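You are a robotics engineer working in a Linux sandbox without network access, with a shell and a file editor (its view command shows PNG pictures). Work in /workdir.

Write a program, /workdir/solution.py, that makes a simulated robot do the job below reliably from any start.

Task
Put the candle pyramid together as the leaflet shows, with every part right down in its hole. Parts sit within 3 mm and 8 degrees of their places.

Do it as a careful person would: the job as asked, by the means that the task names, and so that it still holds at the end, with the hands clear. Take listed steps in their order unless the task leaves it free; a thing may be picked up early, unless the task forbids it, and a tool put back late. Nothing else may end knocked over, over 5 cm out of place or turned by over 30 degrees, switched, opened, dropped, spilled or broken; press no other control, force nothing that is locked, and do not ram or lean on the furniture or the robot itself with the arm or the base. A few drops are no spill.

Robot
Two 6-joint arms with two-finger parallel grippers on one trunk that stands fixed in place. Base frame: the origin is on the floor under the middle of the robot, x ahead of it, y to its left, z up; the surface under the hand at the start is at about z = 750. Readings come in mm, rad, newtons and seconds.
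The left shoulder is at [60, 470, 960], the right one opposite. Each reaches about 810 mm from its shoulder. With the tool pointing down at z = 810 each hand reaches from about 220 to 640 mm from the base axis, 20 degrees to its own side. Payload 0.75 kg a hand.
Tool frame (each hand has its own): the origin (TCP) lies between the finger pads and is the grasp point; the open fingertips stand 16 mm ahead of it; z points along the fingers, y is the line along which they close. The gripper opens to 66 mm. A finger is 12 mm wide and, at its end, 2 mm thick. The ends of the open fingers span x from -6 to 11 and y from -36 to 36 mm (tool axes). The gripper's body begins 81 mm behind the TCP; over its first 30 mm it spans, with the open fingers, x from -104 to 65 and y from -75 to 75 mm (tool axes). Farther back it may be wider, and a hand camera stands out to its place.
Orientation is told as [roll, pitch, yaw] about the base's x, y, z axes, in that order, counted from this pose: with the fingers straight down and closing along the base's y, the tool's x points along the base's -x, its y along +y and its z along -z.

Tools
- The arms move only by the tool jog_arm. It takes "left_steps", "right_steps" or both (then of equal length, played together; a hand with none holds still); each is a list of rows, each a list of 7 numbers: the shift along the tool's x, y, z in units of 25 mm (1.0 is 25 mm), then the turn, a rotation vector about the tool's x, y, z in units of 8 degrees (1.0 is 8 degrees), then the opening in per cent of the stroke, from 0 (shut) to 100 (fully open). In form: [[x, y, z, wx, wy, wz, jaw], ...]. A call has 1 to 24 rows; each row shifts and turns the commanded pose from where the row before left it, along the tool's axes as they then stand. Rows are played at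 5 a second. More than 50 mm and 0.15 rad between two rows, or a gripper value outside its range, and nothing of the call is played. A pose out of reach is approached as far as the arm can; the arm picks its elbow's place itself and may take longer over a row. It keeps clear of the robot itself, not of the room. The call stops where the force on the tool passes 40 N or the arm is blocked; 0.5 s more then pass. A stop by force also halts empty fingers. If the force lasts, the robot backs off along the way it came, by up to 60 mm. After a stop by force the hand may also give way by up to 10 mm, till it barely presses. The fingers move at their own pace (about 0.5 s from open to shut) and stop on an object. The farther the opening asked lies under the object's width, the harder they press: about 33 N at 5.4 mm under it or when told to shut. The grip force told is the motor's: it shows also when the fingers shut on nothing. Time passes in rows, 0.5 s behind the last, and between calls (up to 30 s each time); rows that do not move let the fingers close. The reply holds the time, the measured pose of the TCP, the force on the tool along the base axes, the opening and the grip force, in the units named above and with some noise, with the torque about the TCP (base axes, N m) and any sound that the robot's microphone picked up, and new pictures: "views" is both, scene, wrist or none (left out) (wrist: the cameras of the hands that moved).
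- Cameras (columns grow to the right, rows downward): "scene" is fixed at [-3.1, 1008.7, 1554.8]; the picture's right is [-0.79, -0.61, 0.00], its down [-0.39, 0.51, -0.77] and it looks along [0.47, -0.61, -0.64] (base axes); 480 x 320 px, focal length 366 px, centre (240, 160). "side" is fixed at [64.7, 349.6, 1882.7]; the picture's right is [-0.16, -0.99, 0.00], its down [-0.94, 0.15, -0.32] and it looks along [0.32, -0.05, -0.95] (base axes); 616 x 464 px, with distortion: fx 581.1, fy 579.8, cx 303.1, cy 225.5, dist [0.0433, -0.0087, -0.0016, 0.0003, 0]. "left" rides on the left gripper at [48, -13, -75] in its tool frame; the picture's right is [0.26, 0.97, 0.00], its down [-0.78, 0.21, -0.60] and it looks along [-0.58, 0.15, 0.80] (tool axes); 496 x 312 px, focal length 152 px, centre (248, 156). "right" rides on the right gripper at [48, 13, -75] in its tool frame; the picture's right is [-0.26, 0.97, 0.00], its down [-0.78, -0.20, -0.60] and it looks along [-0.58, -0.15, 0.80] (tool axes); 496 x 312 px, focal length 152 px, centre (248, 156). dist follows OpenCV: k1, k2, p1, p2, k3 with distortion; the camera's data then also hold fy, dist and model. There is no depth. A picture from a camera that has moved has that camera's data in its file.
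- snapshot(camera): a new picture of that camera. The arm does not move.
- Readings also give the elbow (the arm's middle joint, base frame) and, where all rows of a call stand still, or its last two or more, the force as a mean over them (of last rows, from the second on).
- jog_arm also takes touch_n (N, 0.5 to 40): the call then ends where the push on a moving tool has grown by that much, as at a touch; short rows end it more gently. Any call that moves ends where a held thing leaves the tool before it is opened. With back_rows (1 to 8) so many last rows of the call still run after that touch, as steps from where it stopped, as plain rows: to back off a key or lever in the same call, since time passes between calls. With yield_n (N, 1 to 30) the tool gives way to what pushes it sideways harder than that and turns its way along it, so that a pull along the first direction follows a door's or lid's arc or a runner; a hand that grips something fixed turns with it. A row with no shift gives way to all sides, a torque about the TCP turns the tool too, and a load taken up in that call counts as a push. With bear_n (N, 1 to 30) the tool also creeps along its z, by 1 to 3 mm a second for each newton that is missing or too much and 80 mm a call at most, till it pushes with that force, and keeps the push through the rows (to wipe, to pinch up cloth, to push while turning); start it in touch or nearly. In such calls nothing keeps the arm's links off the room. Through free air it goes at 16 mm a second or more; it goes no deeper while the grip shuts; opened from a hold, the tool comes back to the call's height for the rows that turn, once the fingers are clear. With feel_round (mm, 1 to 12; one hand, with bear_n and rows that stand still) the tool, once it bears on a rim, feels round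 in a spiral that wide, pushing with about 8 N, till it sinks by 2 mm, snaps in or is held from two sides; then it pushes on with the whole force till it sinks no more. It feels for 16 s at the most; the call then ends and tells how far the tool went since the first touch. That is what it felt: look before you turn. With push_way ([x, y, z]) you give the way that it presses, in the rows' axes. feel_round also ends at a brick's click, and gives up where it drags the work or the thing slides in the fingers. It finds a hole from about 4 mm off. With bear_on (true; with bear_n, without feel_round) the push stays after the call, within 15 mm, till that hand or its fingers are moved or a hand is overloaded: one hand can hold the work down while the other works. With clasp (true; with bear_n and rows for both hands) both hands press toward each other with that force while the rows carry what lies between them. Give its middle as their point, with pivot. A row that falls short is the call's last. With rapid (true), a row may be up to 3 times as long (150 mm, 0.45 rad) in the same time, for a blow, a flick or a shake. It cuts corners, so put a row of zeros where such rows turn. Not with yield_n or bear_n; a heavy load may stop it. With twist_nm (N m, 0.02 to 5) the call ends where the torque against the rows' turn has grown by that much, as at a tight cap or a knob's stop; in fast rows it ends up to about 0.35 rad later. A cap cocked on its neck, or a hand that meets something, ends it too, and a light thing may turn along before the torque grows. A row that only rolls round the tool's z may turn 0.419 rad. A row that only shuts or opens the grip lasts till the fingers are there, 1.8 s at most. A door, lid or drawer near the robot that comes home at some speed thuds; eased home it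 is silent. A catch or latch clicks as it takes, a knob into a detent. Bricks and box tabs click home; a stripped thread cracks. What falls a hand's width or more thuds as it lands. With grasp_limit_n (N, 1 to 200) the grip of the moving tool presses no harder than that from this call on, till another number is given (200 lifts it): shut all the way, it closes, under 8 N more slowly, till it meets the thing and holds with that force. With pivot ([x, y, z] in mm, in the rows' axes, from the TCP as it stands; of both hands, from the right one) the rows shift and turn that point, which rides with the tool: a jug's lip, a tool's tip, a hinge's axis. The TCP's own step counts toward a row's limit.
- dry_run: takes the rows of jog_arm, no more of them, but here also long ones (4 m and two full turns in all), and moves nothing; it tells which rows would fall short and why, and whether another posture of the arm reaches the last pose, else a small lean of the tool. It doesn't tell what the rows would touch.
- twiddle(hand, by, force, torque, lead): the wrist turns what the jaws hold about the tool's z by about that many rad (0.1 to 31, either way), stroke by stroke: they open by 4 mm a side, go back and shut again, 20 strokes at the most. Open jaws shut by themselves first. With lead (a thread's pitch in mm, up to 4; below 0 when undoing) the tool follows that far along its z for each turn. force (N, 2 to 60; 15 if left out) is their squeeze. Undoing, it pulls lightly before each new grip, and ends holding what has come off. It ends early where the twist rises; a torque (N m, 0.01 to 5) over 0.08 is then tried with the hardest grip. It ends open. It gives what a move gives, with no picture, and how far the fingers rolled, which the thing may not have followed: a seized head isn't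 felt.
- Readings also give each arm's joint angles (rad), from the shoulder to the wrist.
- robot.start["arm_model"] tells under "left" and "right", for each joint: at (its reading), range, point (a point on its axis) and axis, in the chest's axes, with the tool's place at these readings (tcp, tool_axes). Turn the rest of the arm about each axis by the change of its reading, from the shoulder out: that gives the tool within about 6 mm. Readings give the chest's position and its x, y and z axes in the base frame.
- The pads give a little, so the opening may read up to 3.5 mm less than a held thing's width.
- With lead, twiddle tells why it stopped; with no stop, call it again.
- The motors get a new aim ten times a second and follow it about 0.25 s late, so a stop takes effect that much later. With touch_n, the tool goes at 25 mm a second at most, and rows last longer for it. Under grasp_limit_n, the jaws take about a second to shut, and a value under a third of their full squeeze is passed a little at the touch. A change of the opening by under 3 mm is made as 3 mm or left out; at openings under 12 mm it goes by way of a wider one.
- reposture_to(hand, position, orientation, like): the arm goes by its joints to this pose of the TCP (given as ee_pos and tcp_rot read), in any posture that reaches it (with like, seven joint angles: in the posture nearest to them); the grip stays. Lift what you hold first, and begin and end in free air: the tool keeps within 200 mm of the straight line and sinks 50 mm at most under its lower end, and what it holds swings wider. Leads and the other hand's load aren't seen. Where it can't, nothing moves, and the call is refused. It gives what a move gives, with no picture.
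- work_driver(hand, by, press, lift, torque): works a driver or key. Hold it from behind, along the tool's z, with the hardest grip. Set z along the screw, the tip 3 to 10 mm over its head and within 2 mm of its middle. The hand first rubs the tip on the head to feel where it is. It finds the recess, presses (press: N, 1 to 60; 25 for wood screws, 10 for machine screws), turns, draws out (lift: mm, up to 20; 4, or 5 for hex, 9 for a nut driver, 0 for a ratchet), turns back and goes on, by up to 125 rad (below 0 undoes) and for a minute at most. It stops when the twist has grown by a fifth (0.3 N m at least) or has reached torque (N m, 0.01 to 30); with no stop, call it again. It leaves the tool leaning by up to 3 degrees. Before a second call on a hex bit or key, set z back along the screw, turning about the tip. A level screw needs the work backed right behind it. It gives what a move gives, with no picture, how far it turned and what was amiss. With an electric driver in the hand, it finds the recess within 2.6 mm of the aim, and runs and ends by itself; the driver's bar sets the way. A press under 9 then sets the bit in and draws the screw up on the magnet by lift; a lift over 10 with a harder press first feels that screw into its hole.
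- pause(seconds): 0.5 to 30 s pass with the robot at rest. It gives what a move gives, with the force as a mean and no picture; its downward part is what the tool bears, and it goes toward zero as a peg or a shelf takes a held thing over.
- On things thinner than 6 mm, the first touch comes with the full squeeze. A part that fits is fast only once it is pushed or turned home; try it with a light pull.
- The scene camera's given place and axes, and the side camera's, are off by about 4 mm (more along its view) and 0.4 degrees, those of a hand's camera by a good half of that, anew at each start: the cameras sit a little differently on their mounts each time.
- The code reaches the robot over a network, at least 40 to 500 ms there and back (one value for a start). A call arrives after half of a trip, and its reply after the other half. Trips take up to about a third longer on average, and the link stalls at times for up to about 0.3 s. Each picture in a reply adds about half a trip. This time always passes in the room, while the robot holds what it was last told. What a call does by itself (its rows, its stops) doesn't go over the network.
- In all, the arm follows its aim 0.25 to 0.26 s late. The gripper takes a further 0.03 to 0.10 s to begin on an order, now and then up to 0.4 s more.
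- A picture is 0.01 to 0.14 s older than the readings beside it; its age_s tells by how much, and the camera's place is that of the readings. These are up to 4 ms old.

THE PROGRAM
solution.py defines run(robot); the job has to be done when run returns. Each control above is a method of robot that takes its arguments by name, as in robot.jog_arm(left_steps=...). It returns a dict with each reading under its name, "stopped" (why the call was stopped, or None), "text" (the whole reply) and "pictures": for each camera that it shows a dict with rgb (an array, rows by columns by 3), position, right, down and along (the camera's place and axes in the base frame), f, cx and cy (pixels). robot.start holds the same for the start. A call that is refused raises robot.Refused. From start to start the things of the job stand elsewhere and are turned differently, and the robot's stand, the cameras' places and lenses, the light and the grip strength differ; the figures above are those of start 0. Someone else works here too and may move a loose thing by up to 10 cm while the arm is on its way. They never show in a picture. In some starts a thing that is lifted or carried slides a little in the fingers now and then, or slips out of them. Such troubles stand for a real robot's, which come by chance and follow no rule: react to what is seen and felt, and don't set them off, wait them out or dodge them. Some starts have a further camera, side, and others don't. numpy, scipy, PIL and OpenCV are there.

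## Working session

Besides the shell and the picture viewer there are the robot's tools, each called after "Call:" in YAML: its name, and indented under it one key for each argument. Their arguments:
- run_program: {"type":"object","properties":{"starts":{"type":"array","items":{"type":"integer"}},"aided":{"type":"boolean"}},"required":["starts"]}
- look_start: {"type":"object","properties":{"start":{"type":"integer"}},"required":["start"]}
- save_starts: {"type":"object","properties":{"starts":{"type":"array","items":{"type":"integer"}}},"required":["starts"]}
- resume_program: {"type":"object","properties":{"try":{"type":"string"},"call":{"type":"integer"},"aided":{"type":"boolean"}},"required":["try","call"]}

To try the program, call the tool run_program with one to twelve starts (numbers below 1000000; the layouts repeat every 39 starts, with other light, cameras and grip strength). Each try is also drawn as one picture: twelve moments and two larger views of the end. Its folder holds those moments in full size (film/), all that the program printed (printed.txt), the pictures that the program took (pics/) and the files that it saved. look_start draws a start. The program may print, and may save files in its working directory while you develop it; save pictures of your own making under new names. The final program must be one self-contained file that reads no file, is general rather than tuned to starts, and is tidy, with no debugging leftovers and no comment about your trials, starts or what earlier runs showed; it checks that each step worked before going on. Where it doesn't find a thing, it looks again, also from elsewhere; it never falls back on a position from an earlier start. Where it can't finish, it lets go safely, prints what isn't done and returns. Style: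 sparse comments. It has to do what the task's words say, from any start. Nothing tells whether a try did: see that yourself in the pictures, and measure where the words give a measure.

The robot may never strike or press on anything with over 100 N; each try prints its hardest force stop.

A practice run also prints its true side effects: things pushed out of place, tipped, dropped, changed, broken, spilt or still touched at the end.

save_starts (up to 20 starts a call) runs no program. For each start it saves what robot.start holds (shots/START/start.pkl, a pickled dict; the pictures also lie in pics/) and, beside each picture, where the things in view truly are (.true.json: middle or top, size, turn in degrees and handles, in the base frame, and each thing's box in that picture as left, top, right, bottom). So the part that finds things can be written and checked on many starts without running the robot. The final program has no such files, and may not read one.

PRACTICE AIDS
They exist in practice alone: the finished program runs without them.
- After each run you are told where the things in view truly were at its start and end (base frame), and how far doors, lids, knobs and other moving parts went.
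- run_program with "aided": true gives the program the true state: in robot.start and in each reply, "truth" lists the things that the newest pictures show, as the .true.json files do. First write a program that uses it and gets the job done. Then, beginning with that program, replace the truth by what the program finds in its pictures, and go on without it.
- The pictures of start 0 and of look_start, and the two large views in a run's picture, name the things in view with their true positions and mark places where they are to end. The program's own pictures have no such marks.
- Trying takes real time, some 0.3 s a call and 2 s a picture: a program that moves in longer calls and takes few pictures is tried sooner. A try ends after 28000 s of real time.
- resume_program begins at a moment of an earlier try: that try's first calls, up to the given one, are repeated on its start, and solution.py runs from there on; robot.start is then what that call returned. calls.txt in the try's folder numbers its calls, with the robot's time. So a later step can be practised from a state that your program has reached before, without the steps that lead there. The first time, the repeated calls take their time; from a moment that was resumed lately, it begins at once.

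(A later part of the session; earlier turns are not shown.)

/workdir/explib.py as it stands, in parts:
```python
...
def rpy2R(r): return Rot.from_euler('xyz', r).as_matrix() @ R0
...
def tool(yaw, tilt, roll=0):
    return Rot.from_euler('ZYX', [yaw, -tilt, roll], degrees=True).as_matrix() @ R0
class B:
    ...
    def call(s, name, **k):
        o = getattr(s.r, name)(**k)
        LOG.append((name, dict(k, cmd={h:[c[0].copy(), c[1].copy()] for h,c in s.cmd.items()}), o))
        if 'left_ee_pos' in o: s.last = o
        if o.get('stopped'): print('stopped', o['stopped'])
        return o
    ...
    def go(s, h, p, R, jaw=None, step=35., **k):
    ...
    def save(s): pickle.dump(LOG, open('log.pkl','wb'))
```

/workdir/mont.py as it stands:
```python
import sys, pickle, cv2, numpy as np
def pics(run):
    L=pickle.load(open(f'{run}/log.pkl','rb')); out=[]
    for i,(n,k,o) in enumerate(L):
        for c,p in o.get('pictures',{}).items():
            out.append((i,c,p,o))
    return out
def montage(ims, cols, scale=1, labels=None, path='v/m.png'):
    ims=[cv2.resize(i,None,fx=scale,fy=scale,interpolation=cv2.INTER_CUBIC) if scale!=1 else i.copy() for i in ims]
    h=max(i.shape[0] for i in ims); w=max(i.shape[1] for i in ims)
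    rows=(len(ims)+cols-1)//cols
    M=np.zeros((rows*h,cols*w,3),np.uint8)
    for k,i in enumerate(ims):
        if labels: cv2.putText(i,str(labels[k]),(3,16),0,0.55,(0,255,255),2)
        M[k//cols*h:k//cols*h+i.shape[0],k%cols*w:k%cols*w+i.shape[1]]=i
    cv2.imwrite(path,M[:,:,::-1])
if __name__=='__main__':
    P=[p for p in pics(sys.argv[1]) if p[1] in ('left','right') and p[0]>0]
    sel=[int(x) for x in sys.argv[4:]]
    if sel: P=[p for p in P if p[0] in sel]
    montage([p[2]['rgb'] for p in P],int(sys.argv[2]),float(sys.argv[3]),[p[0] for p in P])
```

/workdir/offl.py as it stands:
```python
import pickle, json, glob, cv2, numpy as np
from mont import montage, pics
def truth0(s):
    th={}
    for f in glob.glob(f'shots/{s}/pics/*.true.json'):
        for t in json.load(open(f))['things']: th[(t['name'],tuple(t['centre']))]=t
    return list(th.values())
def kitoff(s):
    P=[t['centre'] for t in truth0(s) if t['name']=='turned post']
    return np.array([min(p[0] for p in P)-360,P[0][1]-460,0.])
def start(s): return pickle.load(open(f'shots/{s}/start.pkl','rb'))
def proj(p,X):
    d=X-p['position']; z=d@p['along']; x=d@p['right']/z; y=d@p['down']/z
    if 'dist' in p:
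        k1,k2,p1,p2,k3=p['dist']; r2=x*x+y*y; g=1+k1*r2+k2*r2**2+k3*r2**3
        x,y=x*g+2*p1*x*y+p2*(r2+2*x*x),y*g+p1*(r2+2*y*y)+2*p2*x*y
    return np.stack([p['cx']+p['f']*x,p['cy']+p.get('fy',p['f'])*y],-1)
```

View /workdir/v/m.png

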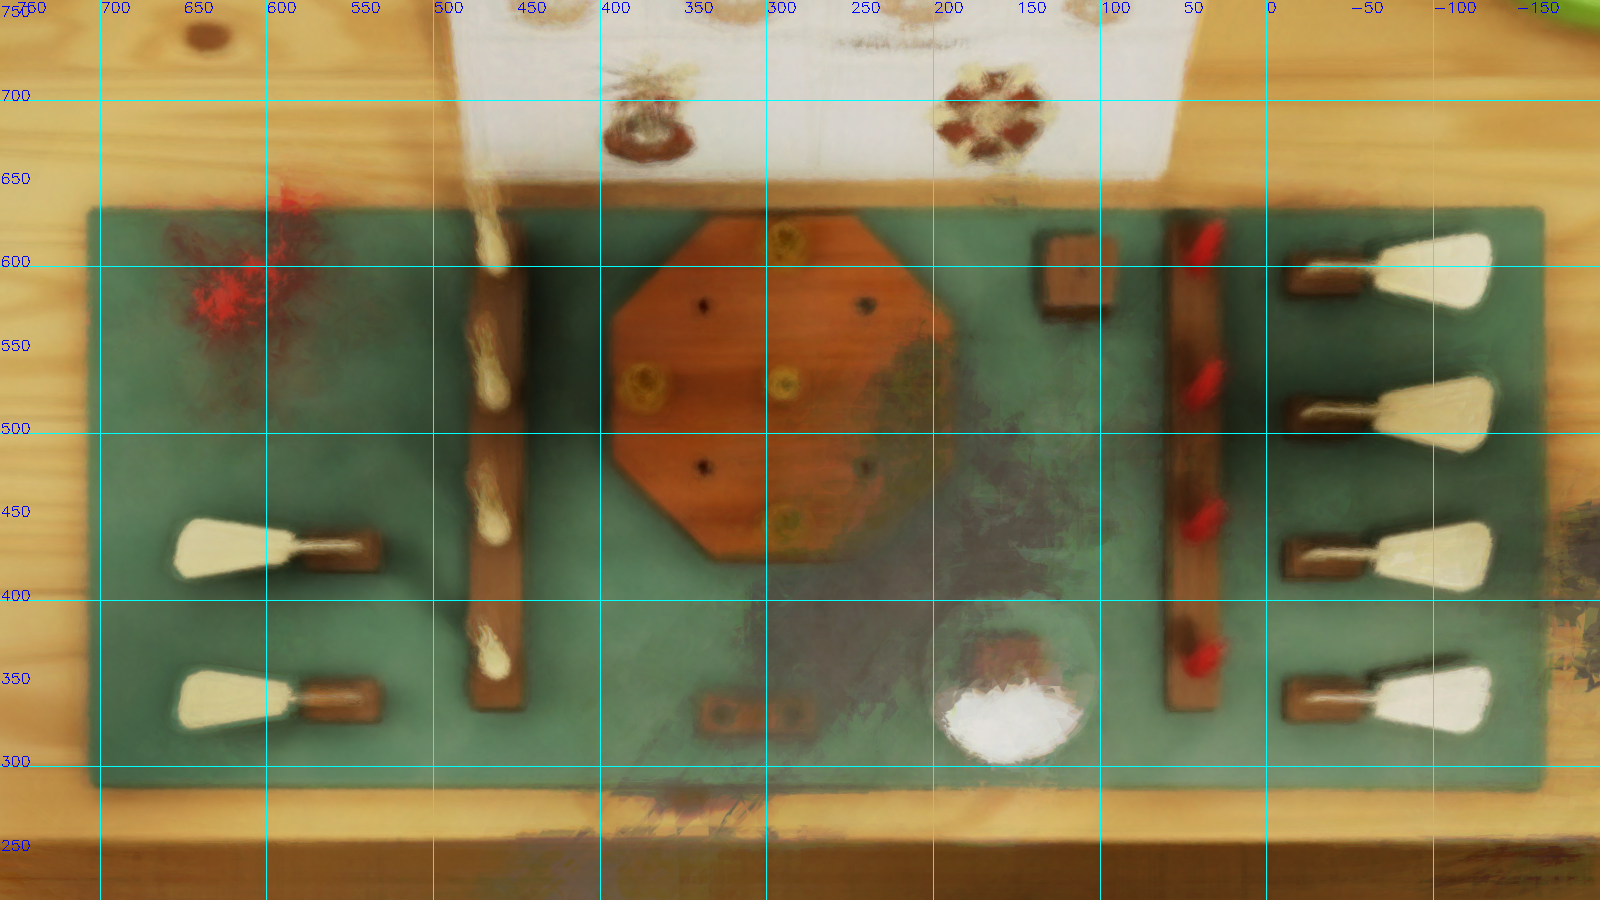

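```bash
mkdir -p /workdir/src; cd /workdir; cat > src/a_geo.py <<'EOF'
import itertools
import math

import cv2
import numpy as np
from scipy.spatial import ConvexHull

X, Y, Z = np.eye(3)
DEG = math.pi / 180
MAT, TABLE, RACK, BOARD, BRASS, CREAM, WHITE, RED, GREEN, BLACK, STEEL, HOLE, OTHER = range(13)


# ---------------------------------------------------------------- poses

def norm(v):
    return float(np.linalg.norm(v))


def unit(v):
    v = np.asarray(v, float)
    return v / (np.linalg.norm(v, axis=-1, keepdims=True) + 1e-12)


def dot(a, b):
    return np.einsum('...i,...i->...', a, b)


def rot(v):
    return cv2.Rodrigues(np.asarray(v, float))[0]


def rotvec(R):
    v = np.array([R[2, 1] - R[1, 2], R[0, 2] - R[2, 0], R[1, 0] - R[0, 1]]) / 2
    s, c = norm(v), (np.trace(R) - 1) / 2
    if c < -0.99:
        return cv2.Rodrigues(np.ascontiguousarray(R))[0].ravel()
    return v * (math.atan2(s, c) / s if s > 1e-12 else 1.0)


def pose(p=(0, 0, 0), R=None):
    T = np.eye(4)
    T[:3, 3] = p
    if R is not None:
        T[:3, :3] = R
    return T


def spin(angle, axis=Z, about=(0, 0, 0)):
    R = rot(np.asarray(axis, float) * angle)
    return pose(np.asarray(about, float) - R @ about, R)


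def inv(T):
    return pose(-T[:3, :3].T @ T[:3, 3], T[:3, :3].T)


def apply(T, P):
    return np.asarray(P, float) @ T[:3, :3].T + T[:3, 3]


def shifted(T, d):
    return pose(T[:3, 3] + d, T[:3, :3])


def nudge(T, d):
    """Shift by d[:3] and turn by d[3:] about the pose's own origin, in the outer axes."""
    return pose(T[:3, 3] + d[:3], rot(d[3:]) @ T[:3, :3])


def gap(T, T0):
    return np.r_[T[:3, 3] - T0[:3, 3], rotvec(T[:3, :3] @ T0[:3, :3].T)]


def angle(a, b):
    return math.atan2(norm(np.cross(a, b)), float(np.dot(a, b)))


def swing(a, b):
    axis = np.cross(a, b)
    if norm(axis) < 1e-9:
        axis = np.cross(a, X if abs(a[0]) < 0.9 else Y)
    return rot(unit(axis) * angle(a, b))


def wrap(a, period=2 * math.pi):
    return (a + period / 2) % period - period / 2


# ---------------------------------------------------------------- shapes

class Shape:
    """A union of cone frustums and convex hulls, with the edges that a camera can see on it."""

    def __init__(self, step=2.0):
        self.step = step
        self.cones, self.hulls, self.edges = [], [], []

    def _edge(self, P, tangent, n1, n2, spacing, colour):
        parts = np.broadcast_arrays(P, tangent, n1, n2)
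        self.edges.append(np.c_[np.hstack(parts), np.tile([spacing, colour], (len(P), 1))])

    def _circle(self, r):
        a = np.linspace(0, 2 * math.pi, int(np.clip(round(r * 1.6 / self.step) * 4, 12, 120)), endpoint=False)
        return np.c_[np.cos(a), np.sin(a), 0 * a], np.c_[-np.sin(a), np.cos(a), 0 * a]

    def _line(self, a, b):
        n = int(max(2, round(norm(b - a) / self.step)))
        return a + np.outer((np.arange(n) + 0.5) / n, b - a), unit(b - a), norm(b - a) / n

    def lathe(self, colour, profile, at=(0, 0, 0)):
        at = np.array(at, float)
        full = np.array([(0, profile[0][1]), *profile, (0, profile[-1][1])], float)
        slope = unit(np.diff(full, axis=0))
        for (r0, z0), (r1, z1) in zip(profile, profile[1:]):
            if z1 > z0:
                self.cones.append([*(at + z0 * Z), *Z, r0, r1, z1 - z0, colour])
        for (r, z), a, b in zip(full[1:], slope, slope[1:]):
            if r > 0.5 and a[0] * b[1] - a[1] * b[0] > 0.05:
                out, along = self._circle(r)
                self._edge(at + r * out + z * Z, along, out * a[1] - Z * a[0], out * b[1] - Z * b[0],
                           2 * math.pi * r / len(out), -1)
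        return self

    def hull(self, colour, points, edges=True):
        points = np.asarray(points, float)
        h = ConvexHull(points)
        _, first = np.unique(np.round(h.equations, 5) + 0.0, axis=0, return_index=True)
        self.hulls.append((h.equations[first], points, colour))
        found = {}
        for f, (corners, others) in enumerate(zip(h.simplices, h.neighbors)):
            for k, g in enumerate(others):
                if edges and h.equations[f, :3] @ h.equations[g, :3] < 0.9995:
                    found[tuple(sorted(np.delete(corners, k)))] = h.equations[f, :3], h.equations[g, :3]
        for (i, j), normals in sorted(found.items()):
            P, along, spacing = self._line(points[i], points[j])
            self._edge(P, along, *normals, spacing, -1)
        return self

    def prism(self, colour, outline, z0, z1, T=np.eye(4), edges=True):
        return self.hull(colour, apply(T, [(x, y, z) for z in (z0, z1) for x, y in outline]), edges)

    def box(self, colour, xs, ys, zs, T=np.eye(4), edges=True):
        return self.hull(colour, apply(T, list(itertools.product(xs, ys, zs))), edges)

    def hole(self, at, r, facing=Z, colour=HOLE):
        out, along = self._circle(r)
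        self._edge(np.add(at, r * out), along, facing, out, 2 * math.pi * r / len(out), colour)
        return self

    def slot(self, xs, ys, z, T=np.eye(4)):
        corners = apply(T, [(xs[0], ys[0], z), (xs[1], ys[0], z), (xs[1], ys[1], z), (xs[0], ys[1], z)])
        for a, b in zip(corners, np.roll(corners, -1, 0)):
            P, along, spacing = self._line(a, b)
            self._edge(P, along, Z, np.cross(along, Z), spacing, HOLE)
        return self

    def done(self):
        self.cones = np.array(self.cones, float).reshape(-1, 10)
        self.edges = np.vstack(self.edges) if self.edges else np.zeros((0, 14))
        self.planes = np.tile([0.0, 0.0, 0.0, -1e9], (len(self.hulls), 16, 1))
        for k, (planes, _, _) in enumerate(self.hulls):
            self.planes[k, :len(planes)] = planes
        c = self.cones
        balls = [np.c_[c[:, :3] + c[:, 3:6] * c[:, 8:9] / 2, np.hypot(c[:, 6:8].max(1), c[:, 8] / 2)]]
        for _, points, _ in self.hulls:
            middle = (points.min(0) + points.max(0)) / 2
            balls.append([[*middle, np.linalg.norm(points - middle, axis=1).max()]])
        self.balls = np.vstack(balls)
        self.colours = np.r_[c[:, 9], [h[2] for h in self.hulls]].astype(int)
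        low, high = (self.balls[:, :3] - self.balls[:, 3:]).min(0), (self.balls[:, :3] + self.balls[:, 3:]).max(0)
        self.middle = (low + high) / 2
        self.radius = (np.linalg.norm(self.balls[:, :3] - self.middle, axis=1) + self.balls[:, 3]).max()
        counts = np.maximum(1, np.round(c[:, 8] / self.step)).astype(int)
        self.flanks = np.array([(k, (i + 0.5) / n, side, c[k, 8] / n) for k, n in enumerate(counts)
                                for i in range(n) for side in (-1, 1)]).reshape(-1, 4)
        return self

    def outline(self, eye):
        """Edge points with their tangent, outward way, spacing, the colour inside a mark and whether they count."""
        e = self.edges
        sight = eye - e[:, :3]
        f1, f2 = dot(e[:, 6:9], sight), dot(e[:, 9:12], sight)
        mark = e[:, 13] >= 0
        usable = np.where(mark, f1 > 0.15 * np.linalg.norm(sight, axis=1), f1 * f2 < 0)
        out = np.where(mark[:, None], e[:, 9:12], e[:, 6:9] + e[:, 9:12])
        k, share, side, spacing = self.flanks.T
        c = self.cones[k.astype(int)]
        axis, slope = c[:, 3:6], (c[:, 7] - c[:, 6]) / c[:, 8]
        v = eye - c[:, :3]
        height = dot(v, axis)
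        v = v - height[:, None] * axis
        cos = (c[:, 6] + slope * height) / (np.linalg.norm(v, axis=1) + 1e-9)
        seen, cos, v = np.abs(cos) < 0.97, np.clip(cos, -1, 1), unit(v)
        way = cos[:, None] * v + (side * np.sqrt(1 - cos ** 2))[:, None] * np.cross(axis, v)
        h = share * c[:, 8]
        P = c[:, :3] + h[:, None] * axis + (c[:, 6] + slope * h)[:, None] * way
        return (np.vstack([e[:, :3], P]), np.vstack([e[:, 3:6], unit(axis + slope[:, None] * way)]),
                np.vstack([out, way - slope[:, None] * axis]), np.r_[e[:, 12], spacing],
                np.r_[e[:, 13], -np.ones(len(P))].astype(int), np.r_[usable, seen])

    def cast(self, eye, rays):
        """Distance along each unit ray to the shape, and the colour met."""
        depth, colour = np.full(len(rays), np.inf), np.full(len(rays), OTHER)
        v = self.balls[:, :3] - eye
        ahead = rays @ v.T
        outside = dot(v, v) - self.balls[:, 3] ** 2
        i, k = np.nonzero((outside < 0) | ((ahead > 0) & (ahead ** 2 > outside)))
        t = np.full(len(i), np.inf)
        round_ = k < len(self.cones)
        with np.errstate(all='ignore'):
            t[round_] = self._meet_cones(eye, rays[i[round_]], self.cones[k[round_]])
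            for h in np.unique(k[~round_]):
                planes, m = self.hulls[h - len(self.cones)][0], k == h
                rate = rays[i[m]] @ planes[:, :3].T
                reach = -(planes[:, :3] @ eye + planes[:, 3]) / rate
                enter = np.where(rate < 0, reach, -np.inf).max(1)
                leave = np.where(rate >= 0, reach, np.inf).min(1)
                t[m] = np.where((enter < leave) & (enter > 0), enter, np.inf)
        order = np.argsort(-t)
        order = order[np.isfinite(t[order])]
        depth[i[order]], colour[i[order]] = t[order], self.colours[k[order]]
        return depth, colour

    @staticmethod
    def _meet_cones(eye, d, c):
        o, axis, slope = eye - c[:, :3], c[:, 3:6], (c[:, 7] - c[:, 6]) / c[:, 8]
        oz, dz = dot(o, axis), dot(d, axis)
        r, dr = c[:, 6] + slope * oz, slope * dz
        A, B, C = 1 - dz ** 2 - dr ** 2, dot(o, d) - oz * dz - r * dr, dot(o, o) - oz ** 2 - r ** 2
        best = np.full(len(d), np.inf)
        for t in ((-B - np.sqrt(B * B - A * C)) / A, (-B + np.sqrt(B * B - A * C)) / A):
            best = np.where((t > 0) & (t < best) & (np.abs(oz + t * dz - c[:, 8] / 2) <= c[:, 8] / 2), t, best)
        for t in (-oz / dz, (c[:, 8] - oz) / dz):
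            best = np.where((t > 0) & (t < best) & (A * t * t + 2 * B * t + C <= 0), t, best)
        return best

    def distance(self, P, within=30.0):
        """Signed distance of points from the shape, cut off at `within`."""
        best = np.full(len(P), within)
        b = self.balls
        i, k = np.nonzero(dot(P, P)[:, None] - 2 * P @ b[:, :3].T + dot(b[:, :3], b[:, :3]) < (b[:, 3] + within) ** 2)
        round_ = k < len(self.cones)
        c = self.cones[k[round_]]
        o = P[i[round_]] - c[:, :3]
        h = dot(o, c[:, 3:6])
        side = np.sqrt(np.maximum(dot(o, o) - h * h, 0)) - c[:, 6] - (c[:, 7] - c[:, 6]) * np.clip(h / c[:, 8], 0, 1)
        end = np.maximum(-h, h - c[:, 8])
        np.minimum.at(best, i[round_], np.where((side > 0) & (end > 0), np.hypot(side, end), np.maximum(side, end)))
        for h in np.unique(k[~round_]):
            planes, m = self.hulls[h - len(self.cones)][0], i[k == h]
            best[m] = np.minimum(best[m], (P[m] @ planes[:, :3].T + planes[:, 3]).max(1))
        return best


def cast(bodies, eye, rays):
    """Nearest hit among (shape, pose) pairs: distance, colour and the body's index."""
    depth, colour, which = np.full(len(rays), np.inf), np.full(len(rays), OTHER), np.full(len(rays), -1)
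    for n, (shape, T) in enumerate(bodies):
        v = apply(T, shape.middle) - eye
        outside = v @ v - shape.radius ** 2
        near = np.nonzero(rays @ v > math.sqrt(outside))[0] if outside > 0 else np.arange(len(rays))
        if len(near):
            t, c = shape.cast(apply(inv(T), eye), rays[near] @ T[:3, :3])
            m = t < depth[near]
            depth[near[m]], colour[near[m]], which[near[m]] = t[m], c[m], n
    return depth, colour, which
EOF
cat > dev_cam.py <<'EOF'
exec(open('/workdir/src/a_geo.py').read())
import pickle
from mont import montage, pics
class Cam:
    def __init__(s,p):
        s.rgb=p['rgb']; s.f=np.array([p['f'],p.get('fy',p['f'])]); s.c=np.array([p['cx'],p['cy']])-0.5
        U,_,V=np.linalg.svd(np.c_[p['right'],p['down'],p['along']]); s.T=pose(p['position'],U@V); s.T0=s.T.copy()
        s.h,s.w=s.rgb.shape[:2]; s.img=s.rgb.astype(np.float32)
    def project(s,P,T=None):
        Q=apply(inv(s.T if T is None else T),P); return Q[:,:2]/np.maximum(Q[:,2:],1e-3)*s.f+s.c, Q[:,2]
    def rays(s,uv):
        return unit(np.c_[(uv-s.c)/s.f,np.ones(len(uv))])@s.T[:3,:3].T
def samples(cam,bodies,which,minsp=2.0):
    out=[]; eye=cam.T[:3,3]
    for n in which:
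        sh,T=bodies[n]
        P,t,o,sp,mark,ok=sh.outline(apply(inv(T),eye))
        idx=np.nonzero(ok)[0]; W=apply(T,P[idx]); uv,z=cam.project(W)
        m=(z>10)&(uv[:,0]>3)&(uv[:,0]<cam.w-4)&(uv[:,1]>3)&(uv[:,1]<cam.h-4)
        idx,W,uv=idx[m],W[m],uv[m]
        if not len(idx): continue
        d=(cam.project(W+0.1*t[idx]@T[:3,:3].T)[0]-uv)*10; L=np.linalg.norm(d,axis=1)*sp[idx]
        nn=unit(np.c_[d[:,1],-d[:,0]]); nn*=np.sign(dot(nn,cam.project(W+0.1*o[idx]@T[:3,:3].T)[0]-uv))[:,None]
        m=(idx*0.618034)%1<L/minsp
        out.append(dict(b=np.full(m.sum(),n),idx=idx[m],W=W[m],uv=uv[m],n=nn[m],mark=mark[idx[m]]))
    if not out: return None
    S={k:np.concatenate([o[k] for o in out]) for k in out[0]}
    N=len(S['b']); dist=np.linalg.norm(S['W']-eye,axis=1)
    d,c,w=cast(bodies,eye,cam.rays(np.vstack([S['uv']-0.3*S['n'],S['uv']+0.9*S['n']])))
    tol=2+dist*0.02; mk=S['mark']>=0
    vis=(w[:N]==S['b'])&(d[:N]>dist-3*tol)&(d[:N]<dist+3*tol)
    ok=vis&(mk|((d[N:]>dist-1)&((c[N:]!=c[:N])|(d[N:]>dist+8))))
    S['cin']=np.where(mk,S['mark'],c[:N]); S['cout']=c[N:]; S['bout']=w[N:]
    return {k:v[ok] for k,v in S.items()}
def overlay(cam,S,sc=2,crop=None,gamma=1):
    im=cv2.resize((255*(cam.rgb/255.)**gamma).astype(np.uint8),None,fx=sc,fy=sc,interpolation=cv2.INTER_CUBIC)
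    if S is not None:
      for uv in S['uv']:
        u,v=np.round((uv+0.5)*sc-0.5).astype(int); im[v,u]=(0,255,255); 
        if sc>2: im[v,u-1]=(0,0,255)
    if crop: im=im[crop[1]*sc:crop[3]*sc,crop[0]*sc:crop[2]*sc].copy()
    return im
EOF
cat > dev_kit.py <<'EOF'
KP=dict(mx0=-235,mx1=110,my0=-455,my1=415,mt=2,R=110,bh=18,ph=48,pr=3.8,cr=84,cfr=14,cfh=1.5,cor=9.5,ch=14,cir=7.5,brr=9,brh=3,bhr=2,
 px0=-190,px1=100,pw=15,py=170,pz=20,cx0=-190,cx1=100,cw=15,cy=-245,cz=14,sx=65,sy=-175,sw=22,sz=28,dx=-170,dy=-135,dw=22,dz=20,
 fx=-195,fy=15,fw=12,fl=36,fz=6,fs=22,fr=4,vl=265,vr=-325,vw=12,vlen=23,vz=14,vx0=-185,vdl=90,vdr=85,lx=123,ly0=-225,ly1=190,lt=25,ll=290)
def kit_shape(**k):
    g=type('g',(),k)
    s=Shape(4.0)
    s.box(TABLE,(-268,500),(-600,1000),(-30,-g.mt),edges=False)
    s.box(MAT,(g.mx0,g.mx1),(g.my0,g.my1),(-g.mt,0))
    s.prism(BOARD,[(g.R*math.cos(a),g.R*math.sin(a)) for a in (np.arange(8)+0.5)*math.pi/4],0,g.bh)
    for a in np.arange(4)*math.pi/2:
        s.hole(apply(spin(a),(g.ph,g.ph,g.bh)),g.pr)
        at=apply(spin(a),(g.cr,0,g.bh))
        s.lathe(BRASS,[(g.cfr,0),(g.cfr,g.cfh),(g.cor,g.cfh),(g.cor,g.ch)],at)
    s.lathe(BRASS,[(g.brr,0),(g.brr,g.brh)],(0,0,g.bh)).hole((0,0,g.bh+g.brh),g.bhr)
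    s.box(RACK,(g.px0,g.px1),(g.py-g.pw,g.py+g.pw),(0,g.pz))
    s.box(RACK,(g.cx0,g.cx1),(g.cy-g.cw,g.cy+g.cw),(0,g.cz))
    s.box(RACK,(g.sx-g.sw,g.sx+g.sw),(g.sy-g.sw,g.sy+g.sw),(0,g.sz))
    s.box(RACK,(g.dx-g.dw,g.dx+g.dw),(g.dy-g.dw,g.dy+g.dw),(0,g.dz))
    s.box(RACK,(g.fx-g.fw,g.fx+g.fw),(g.fy-g.fl,g.fy+g.fl),(0,g.fz))
    for e in (-1,1): s.hole((g.fx,g.fy+e*g.fs,g.fz),g.fr)
    for x,y in [(g.vx0+i*g.vdl,g.vl) for i in range(2)]+[(g.vx0+i*g.vdr,g.vr) for i in range(4)]:
        s.box(RACK,(x-g.vw,x+g.vw),(y-g.vlen,y+g.vlen),(0,g.vz))
    s.box(WHITE,(0,1),(g.ly0,g.ly1),(0,g.ll),pose((g.lx,0,-g.mt),rot(Y*g.lt*DEG)))
    return s.done()
EOF
python3 - <<'EOF'
exec(open('dev_cam.py').read()); exec(open('dev_kit.py').read())
import time
K=kit_shape(**KP); B=[(K,pose((525,290,762)))]
P=[p for p in pics('runs/003_start22') if p[1]=='left' and p[0] in (4,9,17,25)]
ims=[]
for p in P:
    c=Cam(p[2]); t=time.time(); S=samples(c,B,[0]); print(time.time()-t,len(S['b']))
    ims.append(overlay(c,S,2)[:460])
montage(ims,2)
EOF
```

```text
0.0038797855377197266 643
0.004300355911254883 1022
0.004384040832519531 1234
0.0035953521728515625 789
```

View /workdir/v/m.png

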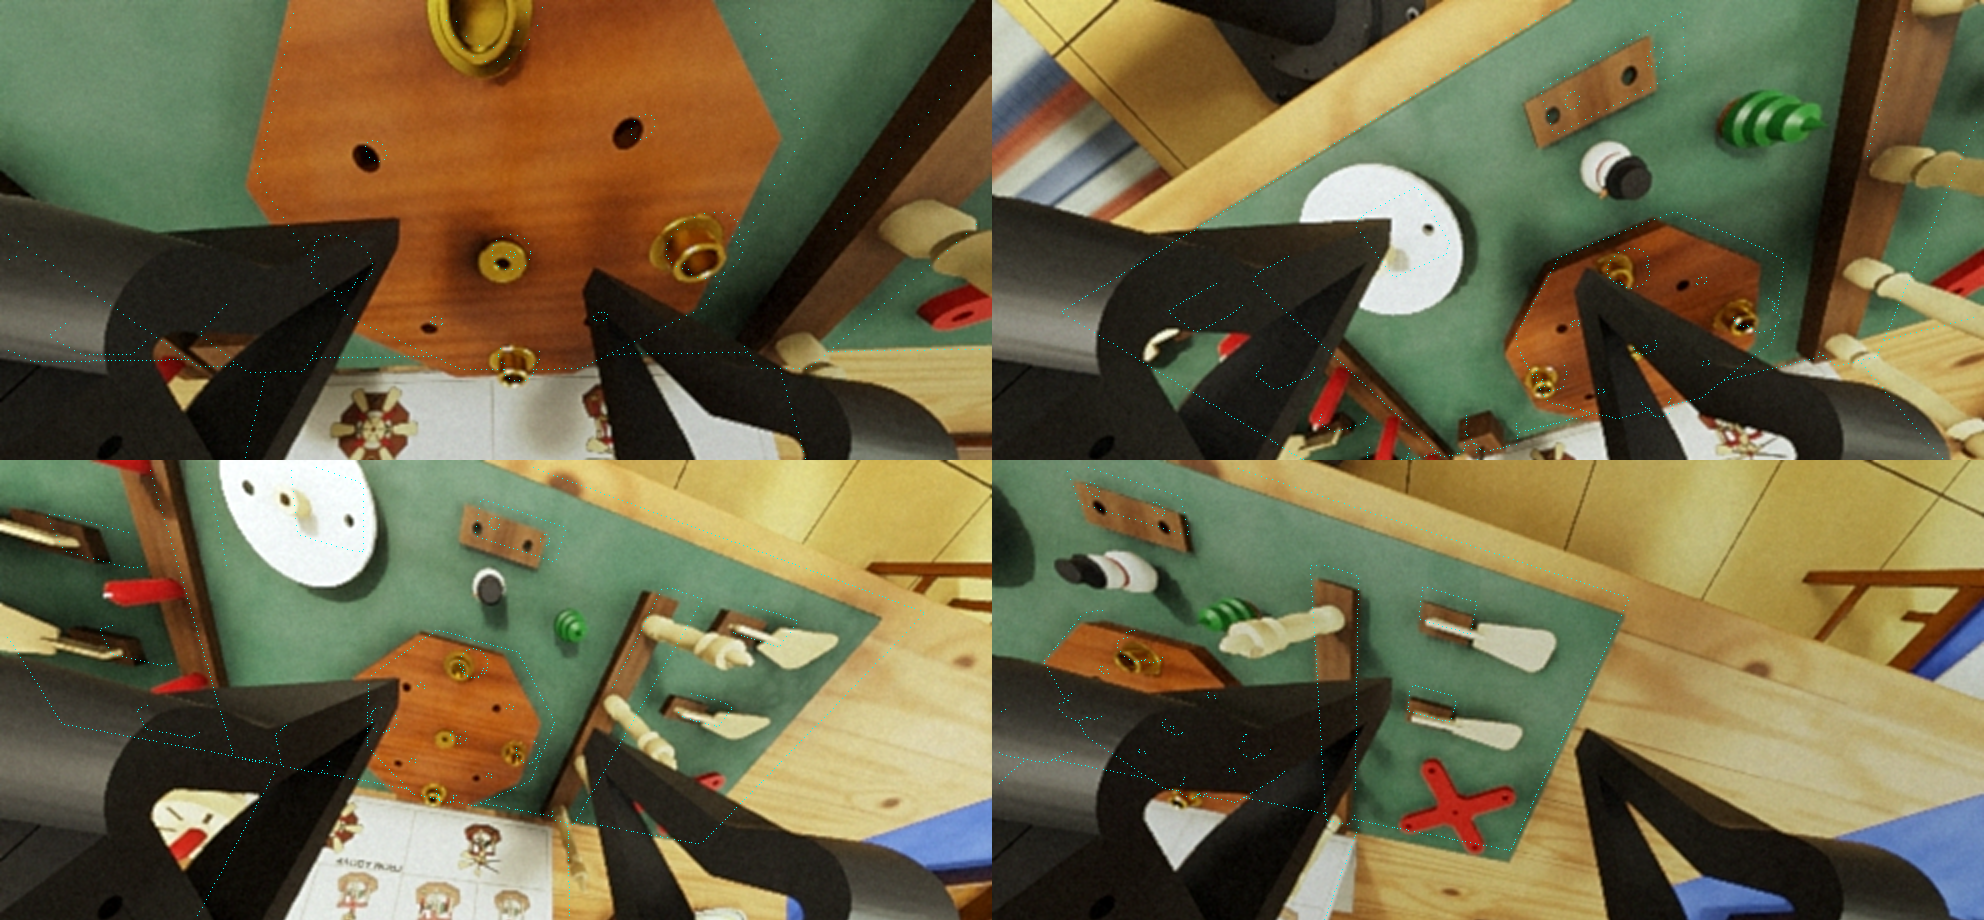

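```bash
cd /workdir; python3 - <<'EOF'
from offl import *
P=[p for p in pics('runs/003_start22') if p[1]=='left']
A=np.mean([p[2]['rgb'] for p in P],0)
def grid(im,sc,x0=0,y0=0):
    for x in range(0,500,20):
        cv2.line(im,(int((x-x0+0.5)*sc),0),(int((x-x0+0.5)*sc),8),(0,255,255),1); cv2.putText(im,str(x),(int((x-x0)*sc)-8,20),0,0.35,(0,0,255),1)
        for y in range(0,320,20): cv2.circle(im,(int((x-x0+0.5)*sc),int((y-y0+0.5)*sc)),1,(255,0,0),-1)
    for y in range(0,320,20): cv2.putText(im,str(y),(0,int((y-y0)*sc)+5),0,0.4,(0,0,255),1)
    return im
g=lambda im:(255*np.clip(im/130.,0,1)**0.7).astype(np.uint8)
a=grid(cv2.resize(g(A)[90:],None,fx=3.4,fy=3.4,interpolation=cv2.INTER_CUBIC),3.4,0,90)
D={(p[0],p[1]):p for p in pics('runs/004_start37')}
b=grid(cv2.resize(g(D[(14,'left')][2]['rgb'])[90:],None,fx=3.4,fy=3.4,interpolation=cv2.INTER_CUBIC),3.4,0,90)
print([D[(k,'left')][3]['left_gripper_width'] for k in range(11,17)])
montage([a,b],1)
EOF
```

```text
[66.1, 50.0, 32.9, 19.9, 10.1, 0.0]
```

View /workdir/v/m.png

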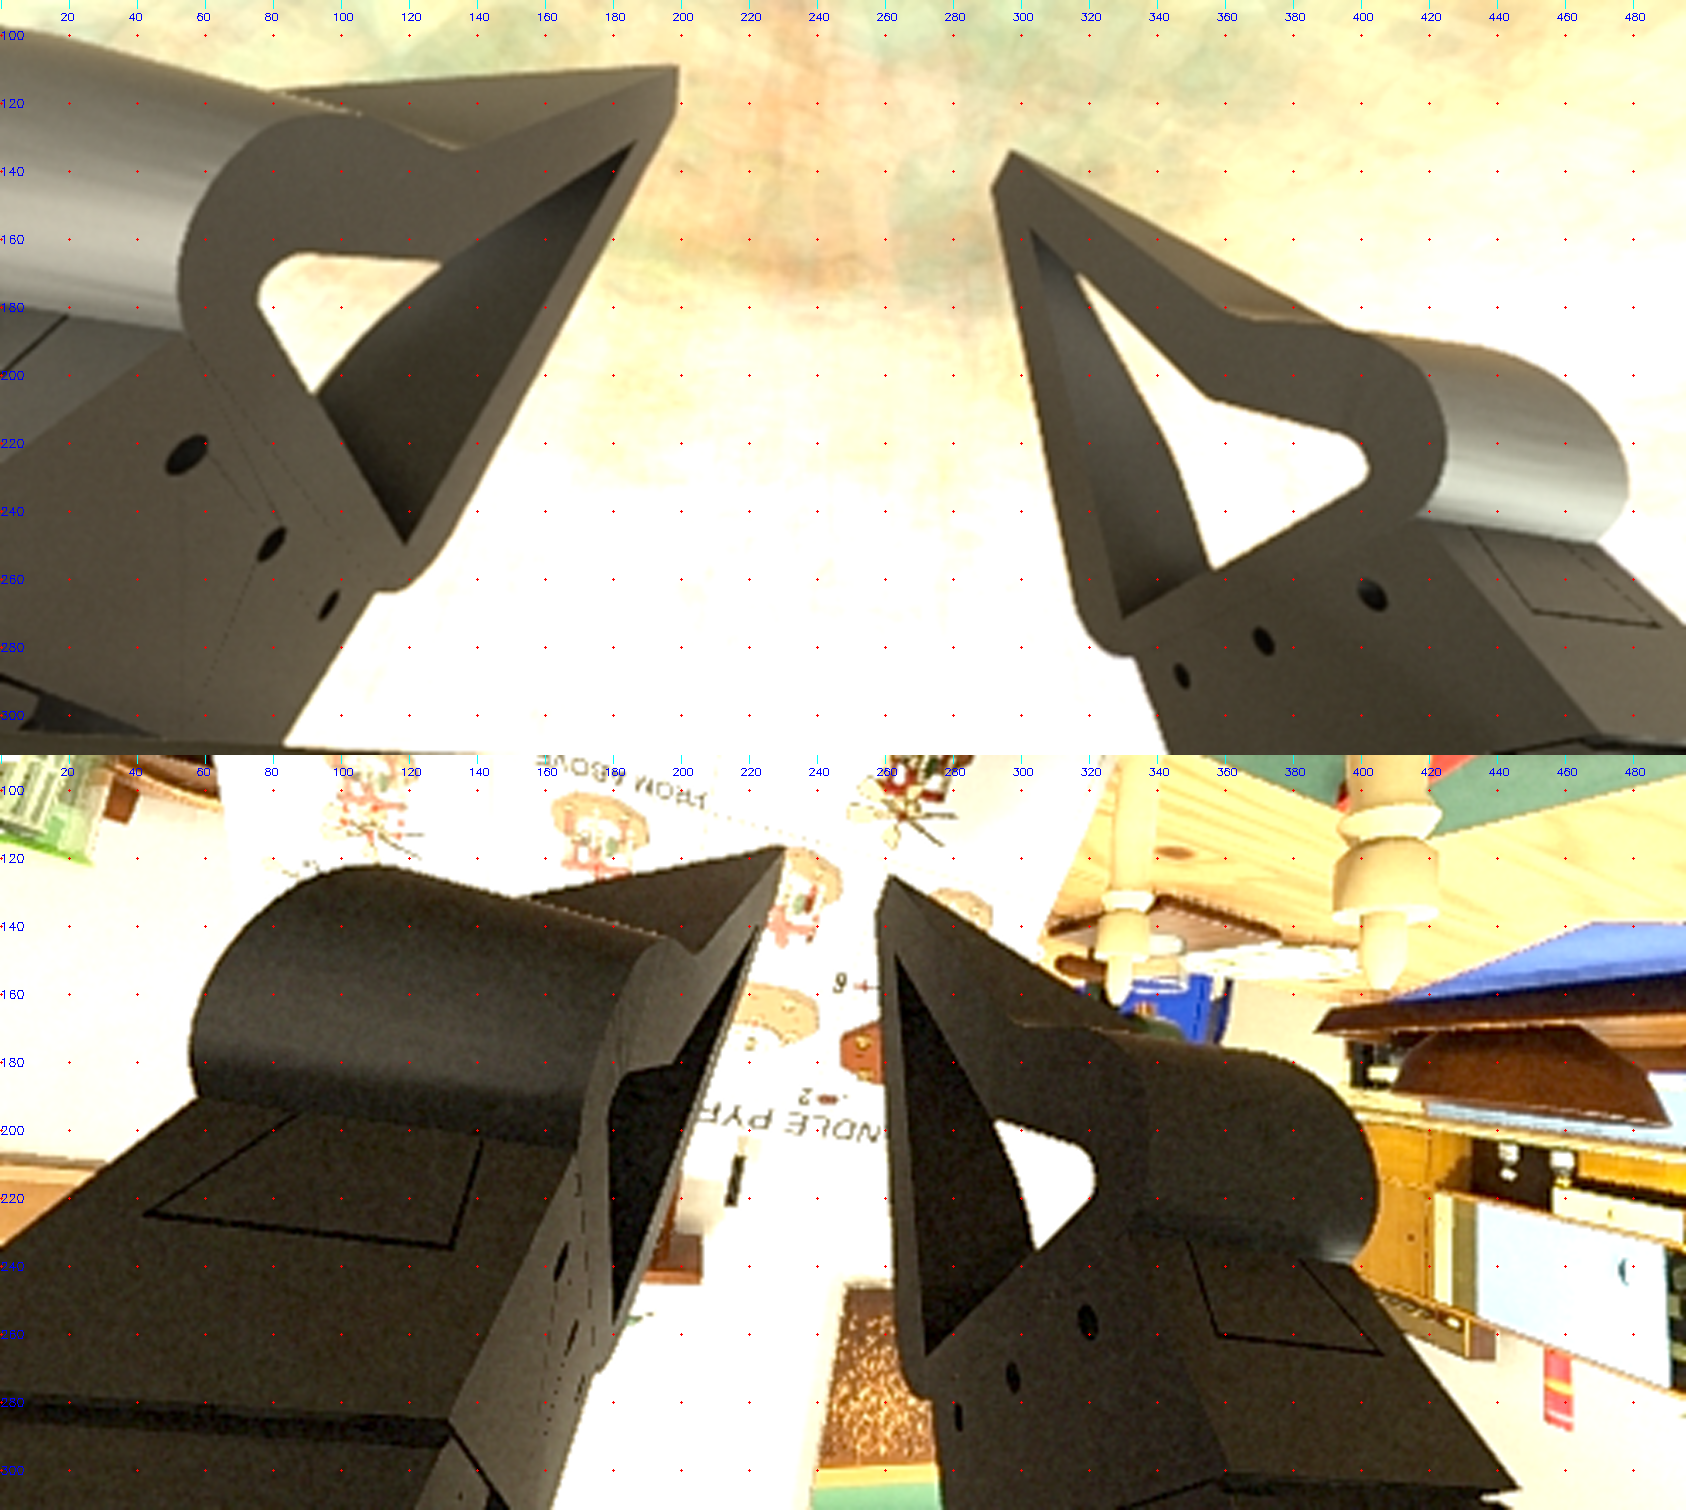

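```bash
cd /workdir; python3 - <<'EOF'
exec(open('dev_cam.py').read()); exec(open('explib.py').read())
from scipy.optimize import least_squares
import offl
# nominal mount: mean over starts of reported
Ts={h:[] for h in ('left','right')}
for s in range(39):
    d=offl.start(s)
    for h in Ts:
        Ts[h].append(inv(pose(d[h+'_ee_pos'],rpy2R(d[h+'_tcp_rot'])))@Cam(d['pictures'][h]).T)
for h in Ts:
    A=np.array(Ts[h]); print(h,np.round(A.mean(0),4),np.round(A.std(0)[:3],4))
def mount(run,i):
    p=[p for p in pics(run) if p[0]==i and p[1]=='left'][0]; d=p[3]
    c=Cam(p[2]); c.T=inv(pose(d['left_ee_pos'],rpy2R(d['left_tcp_rot'])))@c.T; return c
for run,i in (('runs/003_start22',3),('runs/003_start22',9),('runs/004_start37',14),('runs/004_start37',4)): print(np.round(mount(run,i).T[:3,3],2))
def tri(c,w,a,b,name):
    def f(p):
        return (c.project(np.array([[p[0],-p[1]-w/2,p[2]],[p[0],p[1]+w/2,p[2]]]))[0]-np.array([a,b])).ravel()
    r=least_squares(f,[0,0,0]); print(name,np.round(r.x,1),np.round(r.fun,1))
c=mount('runs/003_start22',3)
for n,a,b in [('tipn',(199,109),(297,134)),('tipf',(199,121),(291.5,145)),('apex',(186,131),(303,157)),('winlow',(119,250),(330,271)),('farc',(124,258),(319,274)),('blk',(110,264),(333,283)),('crease',(134,134),(366,184)),('knb',(55,187),(417,242)),('kntop',(92,123),(398,190)),('knside',(52,168),(425,222)),('h1',(54,223),(403.5,265)),('h2',(79.5,249.5),(371,278)),('h3',(96,267.5),(347,288))]: tri(c,66,a,b,n)
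c=mount('runs/004_start37',14)
for n,a,b in [('tipn',(230,116.5),(261.5,125)),('tipf',(229,128),(257.5,136)),('apex',(222,140),(263,147)),('winlow',(180,256),(272,266)),('knb',(170,205),(332,231)),('knout',(58,190),(398,239)),('blkb',(131,285),(362,301)),('h1',(164.5,239),(319.5,256.5)),('h2',(168,261),(297.5,272.5))]: tri(c,19.9,a,b,n)
EOF
```

```text
left [[ 2.56000e-01 -7.75700e-01 -5.76800e-01  4.77924e+01]
 [ 9.66700e-01  2.05300e-01  1.52900e-01 -1.24799e+01]
 [-2.00000e-04 -5.96700e-01  8.02400e-01 -7.47275e+01]
 [ 0.00000e+00  0.00000e+00  0.00000e+00  1.00000e+00]] [[1.200e-03 6.000e-04 8.000e-04 5.121e-01]
 [3.000e-04 1.000e-03 1.100e-03 4.582e-01]
 [9.000e-04 8.000e-04 6.000e-04 1.701e-01]]
right [[-2.56100e-01 -7.75800e-01 -5.76700e-01  4.78520e+01]
 [ 9.66600e-01 -2.05600e-01 -1.52800e-01  1.28018e+01]
 [-1.00000e-04 -5.96600e-01  8.02500e-01 -7.44613e+01]
 [ 0.00000e+00  0.00000e+00  0.00000e+00  1.00000e+00]] [[1.100e-03 6.000e-04 8.000e-04 5.294e-01]
 [3.000e-04 1.000e-03 1.200e-03 4.598e-01]
 [1.200e-03 8.000e-04 6.000e-04 1.686e-01]]
[ 48.24 -11.97 -74.55]
[ 48.13 -12.36 -74.52]
[ 47.83 -11.99 -74.39]
[ 47.67 -12.1  -74.88]
tipn [10.1 -1.2 14.1] [-0.1  0.4  0.1 -0.4]
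tipf [ 2.7 -2.  12.5] [-0.2  1.1  0.3 -1.2]
apex [ 3.9  0.8 -2.8] [ 0. -0. -0.  0.]
winlow [-13.8   5.2 -53.7] [ 0. -0. -0.  0.]
farc [-23.1   6.3 -52.6] [ 0.1 -1.  -0.1  1.3]
blk [-15.7   6.1 -57. ] [ 0.  -0.1 -0.   0.2]
crease [ 22.1   2.8 -39.6] [-0.1  0.7  0.2 -0.9]
knb [ 20.9   5.6 -57.2] [-0.1  0.5  0.1 -0.7]
kntop [ 25.4   8.7 -43.4] [-0.2  1.1  0.3 -1.5]
knside [ 24.1   6.3 -55.1] [ 0.6 -3.4 -0.8  5. ]
h1 [ 13.6   6.5 -59.7] [-0.   0.4  0.1 -0.6]
h2 [  2.    6.3 -59.7] [-0.   0.1  0.  -0.2]
h3 [ -9.6   6.3 -59.7] [ 0.  -0.1 -0.   0.1]
tipn [-1.7  3.3 41.2] [-0.1  0.3  0.1 -0.3]
tipf [-9.9  2.2 36.8] [-0.1  0.6  0.1 -0.6]
apex [-10.    5.2  19.2] [ 0.2 -1.  -0.2  1.1]
winlow [-31.   11.1 -48. ] [-0.   0.4  0.  -0.4]
knb [ 13.4  11.8 -52.9] [-0.1  0.9  0.2 -1. ]
knout [ 13.2  34.6 -52.8] [ 0.1 -0.6 -0.1  0.9]
blkb [ 12.3  12.2 -67.2] [-0.  0.  0. -0.]
h1 [  3.7  12.1 -56.1] [ 0.  -0.2 -0.   0.3]
h2 [-10.4  11.8 -56.3] [ 0.  -0.4 -0.   0.4]
```

```bash
cd /workdir; cat explib.py > solution.py; cat >> solution.py <<'EOF'
def run(robot):
    b = B(robot)
    rng=np.random.default_rng(int(robot.start['left_ee_pos'][0]*10))
    try:
        b.go('left',(450,330,1150),tool(0,60))
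        b.go('right',(450,-330,1150),tool(0,60))
        for j in (100,70,45,25,10,0):
            b.jaw={'left':j,'right':j}
            b.call('jog_arm',left_steps=[[0,0,0,0,0,0,j]]*4,right_steps=[[0,0,0,0,0,0,j]]*4,views='wrist')
        b.go('left',(400,330,1050),tool(0,0),jaw=60)
        b.go('right',(350,-330,1100),tool(0,0),jaw=60)
        py=[t['centre'] for t in robot.start['truth'] if t['name']=='turned post']
        ox,oy=min(p[0] for p in py)-360,py[0][1]-460
        for h,sy in (('left',470),('right',-470)):
          n=0
          while n<(26 if h=='left' else 12):
            p=np.array([rng.uniform(330,600)+ox,rng.uniform(60,640)+oy if h=='left' else rng.uniform(-150,60)+oy,rng.uniform(965,1040)])
            az=np.degrees(np.arctan2(p[1]-sy,p[0]-60))
            R=tool(az,rng.uniform(-10,25),rng.uniform(-15,15))@Rot.from_euler('z',rng.uniform(-1,1)*(30 if n%2 else 120),degrees=True).as_matrix()
            if np.linalg.norm(p-200*R[:,2]-(60,sy,960))>570: continue
            n+=1
            b.go(h,p,R,jaw=30 if n%3 else 100,views='wrist')
          b.go(h,(300,sy,1100),tool(0,0))
    finally:
        b.save()
EOF
time true
```

```text
real	0m0.000s
user	0m0.000s
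sys	0m0.000s
```

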